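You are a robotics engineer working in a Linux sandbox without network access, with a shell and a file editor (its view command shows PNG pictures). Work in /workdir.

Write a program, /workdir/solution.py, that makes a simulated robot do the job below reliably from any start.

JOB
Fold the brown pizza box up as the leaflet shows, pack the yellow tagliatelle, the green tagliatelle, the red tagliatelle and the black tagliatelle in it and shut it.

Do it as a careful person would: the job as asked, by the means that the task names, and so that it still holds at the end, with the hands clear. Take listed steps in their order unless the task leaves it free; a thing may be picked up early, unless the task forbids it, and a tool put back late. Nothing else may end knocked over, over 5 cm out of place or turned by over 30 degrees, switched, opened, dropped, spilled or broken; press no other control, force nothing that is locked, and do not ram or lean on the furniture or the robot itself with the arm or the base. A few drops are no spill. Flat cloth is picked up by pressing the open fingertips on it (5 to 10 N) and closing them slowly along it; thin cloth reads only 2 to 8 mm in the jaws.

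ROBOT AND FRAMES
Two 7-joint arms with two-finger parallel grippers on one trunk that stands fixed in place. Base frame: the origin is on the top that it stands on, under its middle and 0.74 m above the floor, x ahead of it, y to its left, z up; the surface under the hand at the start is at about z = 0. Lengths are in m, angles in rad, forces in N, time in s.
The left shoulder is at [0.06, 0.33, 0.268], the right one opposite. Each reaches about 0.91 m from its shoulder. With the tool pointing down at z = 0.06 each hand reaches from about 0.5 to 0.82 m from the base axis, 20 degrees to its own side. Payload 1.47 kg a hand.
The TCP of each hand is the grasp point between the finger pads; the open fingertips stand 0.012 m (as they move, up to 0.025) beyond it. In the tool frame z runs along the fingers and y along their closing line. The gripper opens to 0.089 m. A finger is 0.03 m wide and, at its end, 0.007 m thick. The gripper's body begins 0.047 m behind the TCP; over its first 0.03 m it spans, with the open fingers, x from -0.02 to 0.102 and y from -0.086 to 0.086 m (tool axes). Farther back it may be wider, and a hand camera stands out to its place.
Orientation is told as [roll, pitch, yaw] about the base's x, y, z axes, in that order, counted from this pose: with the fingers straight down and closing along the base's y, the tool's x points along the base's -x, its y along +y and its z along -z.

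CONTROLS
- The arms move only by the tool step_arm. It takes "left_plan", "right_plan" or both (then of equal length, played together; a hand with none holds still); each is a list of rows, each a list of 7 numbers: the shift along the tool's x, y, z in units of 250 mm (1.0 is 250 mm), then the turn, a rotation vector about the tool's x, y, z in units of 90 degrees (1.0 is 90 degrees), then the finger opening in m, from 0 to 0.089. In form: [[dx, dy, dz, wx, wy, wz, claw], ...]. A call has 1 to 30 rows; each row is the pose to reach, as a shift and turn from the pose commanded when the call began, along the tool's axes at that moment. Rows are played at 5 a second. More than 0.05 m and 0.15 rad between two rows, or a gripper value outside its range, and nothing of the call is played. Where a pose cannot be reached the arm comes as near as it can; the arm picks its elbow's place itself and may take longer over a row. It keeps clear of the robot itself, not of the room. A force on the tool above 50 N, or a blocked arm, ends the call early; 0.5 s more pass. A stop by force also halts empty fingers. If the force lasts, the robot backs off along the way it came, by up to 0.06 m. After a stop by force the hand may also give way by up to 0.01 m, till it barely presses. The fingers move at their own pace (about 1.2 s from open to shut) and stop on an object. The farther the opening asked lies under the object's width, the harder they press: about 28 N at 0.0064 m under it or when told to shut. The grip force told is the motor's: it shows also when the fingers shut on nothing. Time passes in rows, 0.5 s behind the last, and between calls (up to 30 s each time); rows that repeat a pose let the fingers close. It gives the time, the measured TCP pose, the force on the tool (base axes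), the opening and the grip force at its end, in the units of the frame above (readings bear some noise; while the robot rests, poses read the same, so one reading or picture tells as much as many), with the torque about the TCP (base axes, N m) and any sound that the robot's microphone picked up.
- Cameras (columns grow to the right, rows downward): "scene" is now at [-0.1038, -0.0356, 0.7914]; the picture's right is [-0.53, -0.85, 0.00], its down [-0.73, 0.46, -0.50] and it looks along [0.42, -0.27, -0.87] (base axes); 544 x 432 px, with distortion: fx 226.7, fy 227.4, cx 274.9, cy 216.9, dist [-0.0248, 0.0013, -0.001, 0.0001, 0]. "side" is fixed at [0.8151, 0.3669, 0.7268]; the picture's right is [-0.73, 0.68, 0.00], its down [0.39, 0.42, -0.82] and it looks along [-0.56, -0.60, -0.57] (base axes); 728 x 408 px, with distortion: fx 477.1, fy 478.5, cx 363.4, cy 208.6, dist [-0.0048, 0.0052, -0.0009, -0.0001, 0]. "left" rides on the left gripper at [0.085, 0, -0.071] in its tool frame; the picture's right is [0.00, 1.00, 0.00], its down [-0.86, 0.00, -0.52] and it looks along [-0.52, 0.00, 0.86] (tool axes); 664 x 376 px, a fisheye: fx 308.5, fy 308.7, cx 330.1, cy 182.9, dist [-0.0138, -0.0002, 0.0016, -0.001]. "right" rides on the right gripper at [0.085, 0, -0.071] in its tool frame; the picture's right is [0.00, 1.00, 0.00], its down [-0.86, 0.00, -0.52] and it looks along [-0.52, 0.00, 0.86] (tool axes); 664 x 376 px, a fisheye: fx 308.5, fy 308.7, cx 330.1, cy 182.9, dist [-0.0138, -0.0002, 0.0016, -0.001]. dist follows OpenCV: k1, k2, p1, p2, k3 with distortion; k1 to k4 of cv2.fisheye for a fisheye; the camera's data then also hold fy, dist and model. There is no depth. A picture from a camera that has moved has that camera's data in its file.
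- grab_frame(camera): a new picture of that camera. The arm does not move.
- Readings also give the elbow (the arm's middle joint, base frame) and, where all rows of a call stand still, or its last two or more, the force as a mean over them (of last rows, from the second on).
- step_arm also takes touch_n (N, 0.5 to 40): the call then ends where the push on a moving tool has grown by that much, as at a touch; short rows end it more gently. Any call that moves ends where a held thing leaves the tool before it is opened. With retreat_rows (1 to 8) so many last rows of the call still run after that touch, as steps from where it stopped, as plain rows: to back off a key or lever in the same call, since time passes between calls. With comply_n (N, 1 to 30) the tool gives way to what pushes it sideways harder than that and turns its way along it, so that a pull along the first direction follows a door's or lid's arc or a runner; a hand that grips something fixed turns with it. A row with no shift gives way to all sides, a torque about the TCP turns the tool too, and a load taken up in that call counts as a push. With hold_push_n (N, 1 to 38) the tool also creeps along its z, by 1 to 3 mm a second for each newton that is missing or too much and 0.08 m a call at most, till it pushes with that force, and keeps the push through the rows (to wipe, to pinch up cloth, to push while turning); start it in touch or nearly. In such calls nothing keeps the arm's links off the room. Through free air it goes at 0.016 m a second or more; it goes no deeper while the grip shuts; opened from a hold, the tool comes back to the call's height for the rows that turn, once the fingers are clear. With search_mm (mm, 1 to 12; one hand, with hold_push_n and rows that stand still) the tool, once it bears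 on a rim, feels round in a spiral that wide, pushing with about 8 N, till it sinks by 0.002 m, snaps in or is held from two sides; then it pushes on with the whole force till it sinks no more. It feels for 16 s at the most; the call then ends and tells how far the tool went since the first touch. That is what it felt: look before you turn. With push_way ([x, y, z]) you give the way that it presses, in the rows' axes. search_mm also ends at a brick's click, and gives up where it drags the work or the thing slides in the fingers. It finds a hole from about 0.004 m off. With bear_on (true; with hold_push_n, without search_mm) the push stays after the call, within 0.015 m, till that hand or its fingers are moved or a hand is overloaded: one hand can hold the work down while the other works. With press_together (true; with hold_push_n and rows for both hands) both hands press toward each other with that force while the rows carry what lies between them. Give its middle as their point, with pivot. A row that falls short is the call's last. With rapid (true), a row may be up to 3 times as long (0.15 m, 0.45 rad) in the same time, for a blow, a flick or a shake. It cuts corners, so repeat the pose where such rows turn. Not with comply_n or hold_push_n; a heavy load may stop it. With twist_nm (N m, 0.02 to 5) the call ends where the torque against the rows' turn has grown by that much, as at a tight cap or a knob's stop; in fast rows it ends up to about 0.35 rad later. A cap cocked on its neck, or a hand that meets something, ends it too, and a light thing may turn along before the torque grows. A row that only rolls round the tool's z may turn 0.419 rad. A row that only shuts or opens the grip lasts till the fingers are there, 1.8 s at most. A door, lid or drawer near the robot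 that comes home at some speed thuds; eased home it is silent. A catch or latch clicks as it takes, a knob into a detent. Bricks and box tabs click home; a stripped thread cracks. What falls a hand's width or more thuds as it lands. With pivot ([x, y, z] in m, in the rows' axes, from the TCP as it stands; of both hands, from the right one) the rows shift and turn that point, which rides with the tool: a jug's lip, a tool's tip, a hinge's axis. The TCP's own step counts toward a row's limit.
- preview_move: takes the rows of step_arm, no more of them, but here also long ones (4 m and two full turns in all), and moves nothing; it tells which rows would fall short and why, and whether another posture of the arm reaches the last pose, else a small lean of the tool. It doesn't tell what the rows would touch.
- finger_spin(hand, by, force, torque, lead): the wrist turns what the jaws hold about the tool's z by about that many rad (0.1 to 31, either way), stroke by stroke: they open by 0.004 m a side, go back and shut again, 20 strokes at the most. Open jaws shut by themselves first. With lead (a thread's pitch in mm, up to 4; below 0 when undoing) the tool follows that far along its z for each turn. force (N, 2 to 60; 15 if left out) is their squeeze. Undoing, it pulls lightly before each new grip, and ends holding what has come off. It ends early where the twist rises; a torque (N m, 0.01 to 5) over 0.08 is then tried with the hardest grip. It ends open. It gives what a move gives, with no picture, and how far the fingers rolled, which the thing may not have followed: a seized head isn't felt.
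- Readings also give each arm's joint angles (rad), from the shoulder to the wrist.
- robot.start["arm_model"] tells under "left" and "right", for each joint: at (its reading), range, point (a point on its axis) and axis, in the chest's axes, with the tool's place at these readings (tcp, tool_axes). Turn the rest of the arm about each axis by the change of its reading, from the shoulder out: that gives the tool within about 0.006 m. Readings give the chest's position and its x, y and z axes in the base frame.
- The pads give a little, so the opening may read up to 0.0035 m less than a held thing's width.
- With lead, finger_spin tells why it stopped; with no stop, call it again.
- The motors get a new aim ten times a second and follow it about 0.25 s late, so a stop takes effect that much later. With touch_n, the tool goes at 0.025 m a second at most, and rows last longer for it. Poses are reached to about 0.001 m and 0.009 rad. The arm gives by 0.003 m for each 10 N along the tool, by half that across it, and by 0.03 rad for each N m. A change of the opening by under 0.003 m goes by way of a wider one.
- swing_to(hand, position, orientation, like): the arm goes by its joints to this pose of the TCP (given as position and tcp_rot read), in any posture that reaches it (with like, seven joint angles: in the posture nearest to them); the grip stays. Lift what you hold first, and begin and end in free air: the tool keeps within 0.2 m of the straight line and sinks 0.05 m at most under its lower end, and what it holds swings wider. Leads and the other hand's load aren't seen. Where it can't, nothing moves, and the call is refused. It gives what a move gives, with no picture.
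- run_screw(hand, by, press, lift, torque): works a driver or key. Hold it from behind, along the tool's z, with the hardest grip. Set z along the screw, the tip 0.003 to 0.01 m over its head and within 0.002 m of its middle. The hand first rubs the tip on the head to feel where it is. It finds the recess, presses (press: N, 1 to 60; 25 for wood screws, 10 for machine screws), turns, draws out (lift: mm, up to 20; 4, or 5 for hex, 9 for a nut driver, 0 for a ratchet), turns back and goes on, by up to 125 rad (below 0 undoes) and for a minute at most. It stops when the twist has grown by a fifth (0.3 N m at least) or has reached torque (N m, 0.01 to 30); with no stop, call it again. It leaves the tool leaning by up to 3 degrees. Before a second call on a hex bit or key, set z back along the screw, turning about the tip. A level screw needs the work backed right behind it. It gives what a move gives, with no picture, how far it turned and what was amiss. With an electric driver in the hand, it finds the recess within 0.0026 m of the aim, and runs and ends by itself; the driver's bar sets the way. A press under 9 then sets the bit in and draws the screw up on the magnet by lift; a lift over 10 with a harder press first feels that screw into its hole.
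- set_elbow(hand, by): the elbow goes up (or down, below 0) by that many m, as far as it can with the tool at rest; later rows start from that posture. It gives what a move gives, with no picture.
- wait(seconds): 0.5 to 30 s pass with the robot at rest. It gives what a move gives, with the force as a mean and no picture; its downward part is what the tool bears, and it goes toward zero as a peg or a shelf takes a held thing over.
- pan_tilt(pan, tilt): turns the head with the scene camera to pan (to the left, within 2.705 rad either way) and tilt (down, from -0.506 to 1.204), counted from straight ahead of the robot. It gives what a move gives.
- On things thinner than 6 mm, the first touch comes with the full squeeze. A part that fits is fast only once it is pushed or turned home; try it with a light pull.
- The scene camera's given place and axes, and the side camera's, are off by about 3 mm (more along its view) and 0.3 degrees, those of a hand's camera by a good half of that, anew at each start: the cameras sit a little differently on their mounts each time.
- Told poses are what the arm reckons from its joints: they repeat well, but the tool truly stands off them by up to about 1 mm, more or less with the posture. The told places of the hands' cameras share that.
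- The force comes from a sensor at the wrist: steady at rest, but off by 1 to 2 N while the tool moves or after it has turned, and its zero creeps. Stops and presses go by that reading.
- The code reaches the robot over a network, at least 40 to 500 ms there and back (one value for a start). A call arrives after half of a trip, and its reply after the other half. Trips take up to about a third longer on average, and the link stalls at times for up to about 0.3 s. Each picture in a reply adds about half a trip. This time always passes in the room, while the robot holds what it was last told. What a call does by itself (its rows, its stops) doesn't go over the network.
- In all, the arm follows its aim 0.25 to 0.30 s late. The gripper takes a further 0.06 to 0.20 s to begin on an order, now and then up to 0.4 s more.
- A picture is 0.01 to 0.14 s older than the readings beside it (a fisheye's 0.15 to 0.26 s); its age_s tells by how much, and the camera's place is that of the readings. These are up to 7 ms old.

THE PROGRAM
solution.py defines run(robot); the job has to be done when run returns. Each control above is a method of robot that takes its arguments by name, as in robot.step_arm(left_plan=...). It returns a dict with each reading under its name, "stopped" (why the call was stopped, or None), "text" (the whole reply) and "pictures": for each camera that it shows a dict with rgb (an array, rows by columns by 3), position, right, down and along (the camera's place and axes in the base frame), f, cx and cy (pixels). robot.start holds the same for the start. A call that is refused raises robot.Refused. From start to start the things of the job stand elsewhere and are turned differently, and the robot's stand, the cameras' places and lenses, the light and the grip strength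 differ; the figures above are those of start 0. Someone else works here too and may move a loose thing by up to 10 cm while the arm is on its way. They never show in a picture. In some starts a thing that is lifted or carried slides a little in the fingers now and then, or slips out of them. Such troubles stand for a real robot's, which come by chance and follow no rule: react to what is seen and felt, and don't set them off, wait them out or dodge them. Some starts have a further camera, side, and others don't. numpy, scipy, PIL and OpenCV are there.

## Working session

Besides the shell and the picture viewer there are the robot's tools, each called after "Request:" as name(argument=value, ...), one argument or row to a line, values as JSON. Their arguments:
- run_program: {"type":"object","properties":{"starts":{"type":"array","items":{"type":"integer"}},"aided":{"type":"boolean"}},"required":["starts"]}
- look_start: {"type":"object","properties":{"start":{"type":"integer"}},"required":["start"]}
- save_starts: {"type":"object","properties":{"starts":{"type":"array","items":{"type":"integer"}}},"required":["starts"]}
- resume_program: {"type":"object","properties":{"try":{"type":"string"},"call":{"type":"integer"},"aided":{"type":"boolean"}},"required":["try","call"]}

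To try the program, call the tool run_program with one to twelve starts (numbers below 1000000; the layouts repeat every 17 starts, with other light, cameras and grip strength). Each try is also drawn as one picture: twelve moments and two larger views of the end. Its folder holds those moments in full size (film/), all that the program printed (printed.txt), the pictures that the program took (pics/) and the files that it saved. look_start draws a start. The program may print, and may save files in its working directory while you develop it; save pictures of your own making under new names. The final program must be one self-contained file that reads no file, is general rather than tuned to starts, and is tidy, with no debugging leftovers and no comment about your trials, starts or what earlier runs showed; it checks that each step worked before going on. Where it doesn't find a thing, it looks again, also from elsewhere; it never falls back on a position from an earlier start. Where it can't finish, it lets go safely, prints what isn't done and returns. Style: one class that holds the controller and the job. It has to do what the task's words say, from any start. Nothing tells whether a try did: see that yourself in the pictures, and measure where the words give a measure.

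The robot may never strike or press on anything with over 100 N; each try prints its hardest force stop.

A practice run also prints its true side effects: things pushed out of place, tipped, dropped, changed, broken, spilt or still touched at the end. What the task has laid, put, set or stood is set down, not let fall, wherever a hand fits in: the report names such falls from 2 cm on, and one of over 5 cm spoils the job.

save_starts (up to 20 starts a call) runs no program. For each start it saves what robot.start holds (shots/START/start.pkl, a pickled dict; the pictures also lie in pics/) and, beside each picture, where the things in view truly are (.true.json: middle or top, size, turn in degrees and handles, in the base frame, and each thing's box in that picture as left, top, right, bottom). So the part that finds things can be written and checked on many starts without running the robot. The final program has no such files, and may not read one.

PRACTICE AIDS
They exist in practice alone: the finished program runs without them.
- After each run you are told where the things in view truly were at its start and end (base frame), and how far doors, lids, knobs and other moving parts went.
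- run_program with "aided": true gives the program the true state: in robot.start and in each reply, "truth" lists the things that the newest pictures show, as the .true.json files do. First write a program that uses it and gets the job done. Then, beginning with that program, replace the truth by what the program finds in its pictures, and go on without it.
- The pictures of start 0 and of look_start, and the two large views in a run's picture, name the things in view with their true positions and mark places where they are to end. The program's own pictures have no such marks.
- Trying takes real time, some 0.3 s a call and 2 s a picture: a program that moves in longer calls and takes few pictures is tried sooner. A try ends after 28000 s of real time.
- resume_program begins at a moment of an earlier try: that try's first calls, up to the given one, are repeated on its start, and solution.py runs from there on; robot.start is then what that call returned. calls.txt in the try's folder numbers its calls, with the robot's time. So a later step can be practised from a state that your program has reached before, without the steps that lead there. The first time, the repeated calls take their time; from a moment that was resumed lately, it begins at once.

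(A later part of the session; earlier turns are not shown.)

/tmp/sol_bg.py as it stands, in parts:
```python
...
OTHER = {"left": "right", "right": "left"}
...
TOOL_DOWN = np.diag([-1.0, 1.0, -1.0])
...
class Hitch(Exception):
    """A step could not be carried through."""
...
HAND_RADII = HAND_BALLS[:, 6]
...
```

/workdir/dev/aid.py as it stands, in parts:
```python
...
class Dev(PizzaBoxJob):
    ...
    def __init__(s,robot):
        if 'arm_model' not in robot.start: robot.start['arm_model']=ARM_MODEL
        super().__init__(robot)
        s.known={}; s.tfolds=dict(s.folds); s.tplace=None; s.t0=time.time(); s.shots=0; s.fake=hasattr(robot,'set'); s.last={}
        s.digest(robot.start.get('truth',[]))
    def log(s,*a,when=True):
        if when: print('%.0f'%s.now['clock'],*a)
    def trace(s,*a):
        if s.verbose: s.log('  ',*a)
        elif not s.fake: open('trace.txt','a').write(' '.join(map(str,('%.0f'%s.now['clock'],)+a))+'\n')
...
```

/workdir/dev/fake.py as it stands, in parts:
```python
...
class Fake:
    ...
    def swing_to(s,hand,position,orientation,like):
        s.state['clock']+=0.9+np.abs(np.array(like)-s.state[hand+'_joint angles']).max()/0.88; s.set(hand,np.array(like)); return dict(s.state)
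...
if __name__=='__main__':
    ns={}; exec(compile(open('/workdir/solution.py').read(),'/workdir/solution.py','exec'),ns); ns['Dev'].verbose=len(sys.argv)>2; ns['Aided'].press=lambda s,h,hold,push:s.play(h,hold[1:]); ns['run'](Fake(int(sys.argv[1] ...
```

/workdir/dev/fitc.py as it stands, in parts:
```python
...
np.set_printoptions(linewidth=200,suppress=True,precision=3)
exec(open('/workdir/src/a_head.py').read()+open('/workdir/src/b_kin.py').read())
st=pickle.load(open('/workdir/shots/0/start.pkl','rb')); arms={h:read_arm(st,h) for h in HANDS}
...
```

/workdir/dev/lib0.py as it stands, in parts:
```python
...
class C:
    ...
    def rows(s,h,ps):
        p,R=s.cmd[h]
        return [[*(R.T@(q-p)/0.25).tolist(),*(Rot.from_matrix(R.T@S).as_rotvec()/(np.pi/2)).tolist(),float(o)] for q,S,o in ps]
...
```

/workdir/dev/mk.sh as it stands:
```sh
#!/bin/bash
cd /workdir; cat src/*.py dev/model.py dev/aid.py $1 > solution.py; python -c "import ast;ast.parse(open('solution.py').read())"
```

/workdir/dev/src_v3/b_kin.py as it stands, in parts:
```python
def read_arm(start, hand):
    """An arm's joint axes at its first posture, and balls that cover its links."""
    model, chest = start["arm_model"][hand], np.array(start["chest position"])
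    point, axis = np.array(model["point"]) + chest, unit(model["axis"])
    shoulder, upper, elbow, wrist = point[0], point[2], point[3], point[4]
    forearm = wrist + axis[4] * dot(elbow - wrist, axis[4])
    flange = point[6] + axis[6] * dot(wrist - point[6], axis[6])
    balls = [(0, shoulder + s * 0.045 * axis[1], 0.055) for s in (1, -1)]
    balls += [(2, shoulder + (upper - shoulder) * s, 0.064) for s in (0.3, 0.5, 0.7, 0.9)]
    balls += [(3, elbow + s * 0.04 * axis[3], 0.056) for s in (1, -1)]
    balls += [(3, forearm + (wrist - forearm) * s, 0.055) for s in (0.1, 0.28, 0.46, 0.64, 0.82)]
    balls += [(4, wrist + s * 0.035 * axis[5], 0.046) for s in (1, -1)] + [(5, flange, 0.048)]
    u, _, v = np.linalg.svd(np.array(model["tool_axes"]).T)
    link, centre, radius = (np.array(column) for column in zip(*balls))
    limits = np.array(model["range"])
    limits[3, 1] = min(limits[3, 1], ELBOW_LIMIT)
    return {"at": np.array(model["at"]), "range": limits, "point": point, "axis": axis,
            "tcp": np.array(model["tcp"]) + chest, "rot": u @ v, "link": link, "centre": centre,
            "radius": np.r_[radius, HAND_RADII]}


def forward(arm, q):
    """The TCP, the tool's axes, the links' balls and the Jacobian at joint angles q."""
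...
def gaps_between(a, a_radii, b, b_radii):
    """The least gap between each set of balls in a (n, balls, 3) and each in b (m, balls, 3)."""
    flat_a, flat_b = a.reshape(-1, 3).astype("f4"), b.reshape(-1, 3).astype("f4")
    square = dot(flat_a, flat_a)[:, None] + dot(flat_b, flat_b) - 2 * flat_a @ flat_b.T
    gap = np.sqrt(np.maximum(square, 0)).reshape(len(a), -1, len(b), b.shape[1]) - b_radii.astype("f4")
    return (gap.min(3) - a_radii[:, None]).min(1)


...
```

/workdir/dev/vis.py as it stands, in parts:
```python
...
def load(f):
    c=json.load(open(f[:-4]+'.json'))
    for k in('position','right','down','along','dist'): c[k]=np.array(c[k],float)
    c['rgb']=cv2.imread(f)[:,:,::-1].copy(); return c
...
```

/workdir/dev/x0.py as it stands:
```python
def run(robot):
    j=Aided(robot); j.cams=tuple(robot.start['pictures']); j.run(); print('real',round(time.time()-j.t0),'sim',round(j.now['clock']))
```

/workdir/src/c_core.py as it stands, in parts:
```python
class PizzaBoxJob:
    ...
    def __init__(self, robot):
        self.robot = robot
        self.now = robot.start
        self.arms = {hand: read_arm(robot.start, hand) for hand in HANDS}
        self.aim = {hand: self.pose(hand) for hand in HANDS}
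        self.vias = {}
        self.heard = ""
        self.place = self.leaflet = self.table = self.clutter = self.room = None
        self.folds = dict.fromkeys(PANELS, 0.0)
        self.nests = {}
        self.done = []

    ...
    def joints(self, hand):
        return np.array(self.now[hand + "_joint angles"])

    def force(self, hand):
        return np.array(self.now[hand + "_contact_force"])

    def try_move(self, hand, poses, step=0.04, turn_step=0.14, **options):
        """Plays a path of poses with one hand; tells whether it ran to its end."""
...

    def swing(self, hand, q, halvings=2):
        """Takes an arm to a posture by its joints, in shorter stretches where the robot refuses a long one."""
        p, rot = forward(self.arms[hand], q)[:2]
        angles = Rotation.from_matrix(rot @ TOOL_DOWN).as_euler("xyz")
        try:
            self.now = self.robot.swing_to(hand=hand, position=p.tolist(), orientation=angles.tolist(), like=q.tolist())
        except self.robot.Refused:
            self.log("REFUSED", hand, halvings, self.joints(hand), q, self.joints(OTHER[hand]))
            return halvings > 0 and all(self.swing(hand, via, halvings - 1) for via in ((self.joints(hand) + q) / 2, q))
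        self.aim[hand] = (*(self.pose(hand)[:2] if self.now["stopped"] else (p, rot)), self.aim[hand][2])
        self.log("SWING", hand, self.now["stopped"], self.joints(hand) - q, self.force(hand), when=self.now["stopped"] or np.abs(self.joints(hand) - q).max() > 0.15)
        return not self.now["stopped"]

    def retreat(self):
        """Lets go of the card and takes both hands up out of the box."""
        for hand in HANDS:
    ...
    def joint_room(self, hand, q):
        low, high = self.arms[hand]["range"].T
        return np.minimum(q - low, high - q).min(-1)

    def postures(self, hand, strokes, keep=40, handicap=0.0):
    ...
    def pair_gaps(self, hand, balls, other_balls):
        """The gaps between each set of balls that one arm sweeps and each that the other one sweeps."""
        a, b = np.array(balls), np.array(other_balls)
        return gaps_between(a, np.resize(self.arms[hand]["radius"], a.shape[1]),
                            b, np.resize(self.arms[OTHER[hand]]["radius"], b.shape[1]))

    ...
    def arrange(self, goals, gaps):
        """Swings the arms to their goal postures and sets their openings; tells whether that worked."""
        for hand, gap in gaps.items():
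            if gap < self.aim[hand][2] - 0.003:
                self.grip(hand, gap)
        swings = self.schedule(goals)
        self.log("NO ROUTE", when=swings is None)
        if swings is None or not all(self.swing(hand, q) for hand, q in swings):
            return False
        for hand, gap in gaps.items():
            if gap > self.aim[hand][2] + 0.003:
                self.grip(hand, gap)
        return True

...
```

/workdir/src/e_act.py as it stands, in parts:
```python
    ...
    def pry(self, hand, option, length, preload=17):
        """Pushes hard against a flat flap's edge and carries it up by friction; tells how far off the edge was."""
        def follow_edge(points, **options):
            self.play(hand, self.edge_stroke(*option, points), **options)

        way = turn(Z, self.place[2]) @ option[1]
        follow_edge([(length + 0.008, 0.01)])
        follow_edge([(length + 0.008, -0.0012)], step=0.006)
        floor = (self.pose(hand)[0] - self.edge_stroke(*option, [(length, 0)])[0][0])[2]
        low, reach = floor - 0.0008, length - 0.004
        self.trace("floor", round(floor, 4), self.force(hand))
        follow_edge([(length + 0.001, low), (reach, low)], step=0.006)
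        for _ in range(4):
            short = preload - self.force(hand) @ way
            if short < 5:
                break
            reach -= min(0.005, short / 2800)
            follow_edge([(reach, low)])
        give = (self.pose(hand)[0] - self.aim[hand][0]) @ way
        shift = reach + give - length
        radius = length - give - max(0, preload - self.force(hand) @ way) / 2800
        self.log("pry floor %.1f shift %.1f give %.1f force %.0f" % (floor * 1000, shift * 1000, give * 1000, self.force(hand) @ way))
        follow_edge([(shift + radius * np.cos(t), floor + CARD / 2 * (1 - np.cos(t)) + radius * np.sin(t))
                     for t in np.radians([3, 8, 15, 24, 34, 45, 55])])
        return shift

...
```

```bash
cd /workdir; grep -m12 -n "REFUSED\|STEP\|slide" runs/044_start15/printed.txt | cut -c1-220;  grep -c REFUSED runs/044_start*/printed.txt; grep -h REFUSED runs/0[34]*/printed.txt | wc -l;  python - <<'E'
import pickle,numpy as np,re
np.set_printoptions(precision=3,suppress=True,linewidth=200)
ns={}; exec(open('/workdir/solution.py').read(),ns)
def gaps(n,h,q,o):
    st=pickle.load(open('/workdir/shots/%d/start.pkl'%n,'rb'))
    A=ns['read_arm'](st,h); B=ns['read_arm'](st,ns['OTHER'][h])
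    def balls(a,q):
        p,R,b,_=ns['forward'](a,np.array(q)); return np.vstack([b,ns['hand_balls'](p,R,0.0)])
    a,b=balls(A,q),balls(B,o)
    g=np.linalg.norm(a[:,None]-b,axis=-1)-A['radius'][:,None]-B['radius']
    k=np.argsort(g,None)[:4]; return [(tuple(int(v) for v in np.unravel_index(i,g.shape)),round(g.flat[i],3)) for i in k]
o=[-0.433,0.183,0.693,2.178,-0.126,1.175,-0.457]
for q in ([1.393,0.503,-0.171,1.733,-0.335,0.923,2.243],[1.346,0.574,-0.079,1.609,-0.297,0.986,1.939],[1.308,0.627,-0.006,1.52,-0.272,1.031,1.717],[1.195,0.784,0.214,1.252,-0.196,1.168,1.05],[1.344,0.602,-0.053,1.51,-0.23,1.062,2.084]):
    print(gaps(2,'right',q,o))
seen=set()
for l in open('/workdir/runs/044_start15/printed.txt'):
    if 'REFUSED' in l:
        v=[np.array(x.split(),float) for x in re.findall(r'\[([^\]]*)\]',l)]; h=l.split()[2]
        key=(h,tuple(v[1].round(2)))
        if key in seen: continue
        seen.add(key); print(h,l.split()[3],gaps(15,h,v[0],v[2])[:2],gaps(15,h,v[1],v[2])[:2])
E
```

```text
1:11 STEP left side 1.69 left 36 [ 0.116 -0.024  0.029]
3:61 slide 0.99 left 0.65 [  0.24   -0.024 -12.991] 5
4:86 slide 0.86 right 1 [ 0.26  0.04 -2.99] 2
5:108 STEP right side 2.02 right 57 [-0.027  0.025  0.029]
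7:148 STEP right front ear 0.63 right 6 [0.055 0.06  0.027]
8:168 REFUSED left 2 [ 0.333 -0.482  0.01   2.419  0.003  1.208 -2.543] [-0.042  0.262  0.882  2.143 -0.105  1.169 -2.25 ] [ 1.477  0.265 -0.026  2.068 -0.059  0.81   0.759]
9:170 REFUSED left 1 [ 0.148 -0.108  0.442  2.278 -0.051  1.19  -2.395] [-0.042  0.262  0.882  2.143 -0.105  1.169 -2.25 ] [ 1.475  0.265 -0.024  2.07  -0.058  0.808  0.761]
10:170 REFUSED left 0 [ 0.148 -0.108  0.442  2.278 -0.051  1.19  -2.395] [ 0.053  0.077  0.662  2.211 -0.078  1.179 -2.322] [ 1.475  0.265 -0.024  2.07  -0.058  0.808  0.761]
11:170 REFUSED left 2 [ 0.148 -0.108  0.442  2.278 -0.051  1.19  -2.395] [-0.042  0.262  0.882  2.143 -0.105  1.169 -2.25 ] [ 1.475  0.265 -0.024  2.07  -0.058  0.808  0.761]
12:170 REFUSED left 1 [ 0.148 -0.108  0.442  2.278 -0.051  1.19  -2.395] [ 0.053  0.077  0.662  2.211 -0.078  1.179 -2.322] [ 1.475  0.265 -0.024  2.07  -0.058  0.808  0.761]
13:170 REFUSED left 0 [ 0.148 -0.108  0.442  2.278 -0.051  1.19  -2.395] [ 0.101 -0.015  0.552  2.244 -0.064  1.185 -2.359] [ 1.475  0.265 -0.024  2.07  -0.058  0.808  0.761]
14:170 REFUSED left 2 [ 0.148 -0.108  0.442  2.278 -0.051  1.19  -2.395] [-0.042  0.262  0.882  2.143 -0.105  1.169 -2.25 ] [ 1.475  0.265 -0.024  2.07  -0.058  0.808  0.761]
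runs/044_start10/printed.txt:0
runs/044_start15/printed.txt:96
runs/044_start2/printed.txt:72
runs/044_start6/printed.txt:0
171
[((27, 22), np.float64(0.068)), ((27, 20), np.float64(0.073)), ((21, 20), np.float64(0.074)), ((15, 1), np.float64(0.076))]
[((27, 22), np.float64(0.048)), ((27, 20), np.float64(0.053)), ((15, 2), np.float64(0.055)), ((26, 1), np.float64(0.06))]
[((15, 2), np.float64(0.042)), ((15, 3), np.float64(0.049)), ((13, 1), np.float64(0.049)), ((26, 1), np.float64(0.05))]
[((13, 2), np.float64(0.024)), ((15, 2), np.float64(0.029)), ((13, 3), np.float64(0.031)), ((15, 3), np.float64(0.032))]
[((15, 3), np.float64(0.044)), ((15, 2), np.float64(0.044)), ((26, 1), np.float64(0.056)), ((25, 1), np.float64(0.056))]
left 2 [((1, 25), np.float64(0.038)), ((1, 26), np.float64(0.043))] [((1, 25), np.float64(0.027)), ((1, 26), np.float64(0.033))]
left 0 [((1, 25), np.float64(0.032)), ((1, 26), np.float64(0.037))] [((1, 25), np.float64(0.03)), ((1, 26), np.float64(0.035))]
left 0 [((1, 25), np.float64(0.032)), ((1, 26), np.float64(0.037))] [((1, 25), np.float64(0.031)), ((1, 26), np.float64(0.036))]
left 0 [((1, 23), np.float64(0.034)), ((1, 24), np.float64(0.034))] [((1, 23), np.float64(0.033)), ((1, 24), np.float64(0.033))]
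```

```bash
cd /workdir; python - <<'E'
import re
def sub(f,a,b,n=1):
    s=open(f).read(); assert s.count(a)>=1,(f,a); open(f,'w').write(s.replace(a,b) if n==0 else s.replace(a,b,n))
sub('dev/aid.py',"s.fake=hasattr(robot,'set')","s.fake=type(robot).__name__=='Fake'")
sub('src/b_kin.py','''            "radius": np.r_[radius, HAND_RADII]}''','''            "radius": np.r_[radius, HAND_RADII], "berth": np.r_[radius + 0.035 * (link < 3), HAND_RADII]}''')
sub('src/c_core.py','''        return gaps_between(a, np.resize(self.arms[hand]["radius"], a.shape[1]),
                            b, np.resize(self.arms[OTHER[hand]]["radius"], b.shape[1]))''','''        return gaps_between(a, np.resize(self.arms[hand]["berth"], a.shape[1]),
                            b, np.resize(self.arms[OTHER[hand]]["berth"], b.shape[1]))''')
sub('src/c_core.py','''    def swing(self, hand, q, halvings=2):
        """Takes an arm to a posture by its joints, in shorter stretches where the robot refuses a long one."""
        p, rot = forward(self.arms[hand], q)[:2]
        angles = Rotation.from_matrix(rot @ TOOL_DOWN).as_euler("xyz")
        try:
            self.now = self.robot.swing_to(hand=hand, position=p.tolist(), orientation=angles.tolist(), like=q.tolist())
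        except self.robot.Refused:
            self.log("REFUSED", hand, halvings, self.joints(hand), q, self.joints(OTHER[hand]))
            return halvings > 0 and all(self.swing(hand, via, halvings - 1) for via in ((self.joints(hand) + q) / 2, q))
''','''    def swing(self, hand, q, halvings=2):
        """Takes an arm to a posture by its joints; where the robot refuses that, in shorter stretches or by rows."""
        p, rot = forward(self.arms[hand], q)[:2]
        angles = Rotation.from_matrix(rot @ TOOL_DOWN).as_euler("xyz")
        try:
            self.now = self.robot.swing_to(hand=hand, position=p.tolist(), orientation=angles.tolist(), like=q.tolist())
        except self.robot.Refused as refusal:
            self.trace("REFUSED", hand, halvings, self.joints(hand), q, self.joints(OTHER[hand]), refusal)
            if halvings:
                return all(self.swing(hand, via, halvings - 1) for via in ((self.joints(hand) + q) / 2, q))
            self.log("BY ROWS", hand)
            poses = zip(*forward(self.arms[hand], np.linspace(self.joints(hand), q, 5)[1:])[:2])
            return (self.try_move(hand, [(*pose, self.aim[hand][2]) for pose in poses], step=0.025)
                    and np.abs(self.joints(hand) - q).max() < 0.4)
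''')
sub('src/c_core.py','''        if swings is None or not all(self.swing(hand, q) for hand, q in swings):
            return False
''','''        if swings is None:
            return False
        for hand, q in swings:
            if not self.swing(hand, q):
                self.shunned += [q, goals[hand]]
                return False
''')
sub('src/c_core.py','''        self.vias = {}
''','''        self.vias = {}
        self.shunned = [np.full(7, np.inf)]
''')
sub('src/c_core.py','''        return np.minimum(q - low, high - q).min(-1)
''','''        shunned = np.abs(q[..., None, :] - self.shunned).max(-1).min(-1) < 0.25
        return np.minimum(q - low, high - q).min(-1) * ~shunned
''')
sub('src/e_act.py','''        follow_edge([(shift + radius''','''        if self.force(hand) @ way < 5:
            raise Hitch("the finger missed the card's edge")
        follow_edge([(shift + radius''')
sub('src/e_act.py','''        self.log("pry floor %.1f shift %.1f give %.1f force %.0f" % (floor * 1000, shift * 1000, give * 1000, self.force(hand) @ way))''','''        self.log("pry floor %.1f shift %.1f force %.0f" % (floor * 1000, shift * 1000, self.force(hand) @ way))''')
E
dev/mk.sh dev/x0.py; cat dev/dry.sh; timeout 500 dev/dry.sh 2 15 | tail -30
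```

```text
#!/bin/bash
# dry runs of the given layouts, summarised
mkdir -p /tmp/dry; cd /tmp/dry
echo "$@" | tr ' ' '\n' | OMP_NUM_THREADS=1 xargs -P 2 -I{} sh -c 'python /workdir/dev/fake.py {} v > {}.txt 2>&1'
for n in "$@"; do echo "$n: drags $(grep -c ' drag ' $n.txt) slides $(grep -c ' slide ' $n.txt) noroute $(grep -c 'NO ROUTE' $n.txt) hitch $(grep -c HITCH $n.txt) | $(grep STEP $n.txt | sed -E 's/.*STEP [a-z ]+ ([0-9.]+) .*/\1/' | tr '\n' ' ')| $(tail -2 $n.txt | tr '\n' ' ' | sed 's/The box is folded, packed and shut./OK/' | cut -c1-150)"; done
2: drags 0 slides 0 noroute 0 hitch 7 | 1.91 1.48 1.48 1.48 1.48 1.48 1.48 | Not finished: could not fold the right side and the left side. real 8 sim 103 
15: drags 0 slides 0 noroute 0 hitch 7 | 1.9 1.22 1.22 1.22 1.22 1.22 1.22 | Not finished: could not fold the right side and the left side. real 14 sim 101 
```

```bash
cd /workdir; sed -i "s/; ns\['run'\](Fake/; ns['Aided'].pry=lambda s,h,o,l:(s.play(h,s.edge_stroke(*o,[(l,0.01),(l\/2,l)])),0)[1]; ns['run'](Fake/" dev/fake.py; timeout 560 dev/dry.sh 2 15 | tail -30
```

```text
2: drags 0 slides 3 noroute 0 hitch 0 | 1.91 1.99 0.95 1.34 0.89 0.85 1.5 1.11 1.38 2.36 1.08 1.72 | OK real 46 sim 414 
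15: drags 0 slides 3 noroute 0 hitch 0 | 1.9 1.54 1.02 1.27 1.22 1.02 1.74 0.78 1.29 1.29 0.93 1.78 | OK real 43 sim 398 
```

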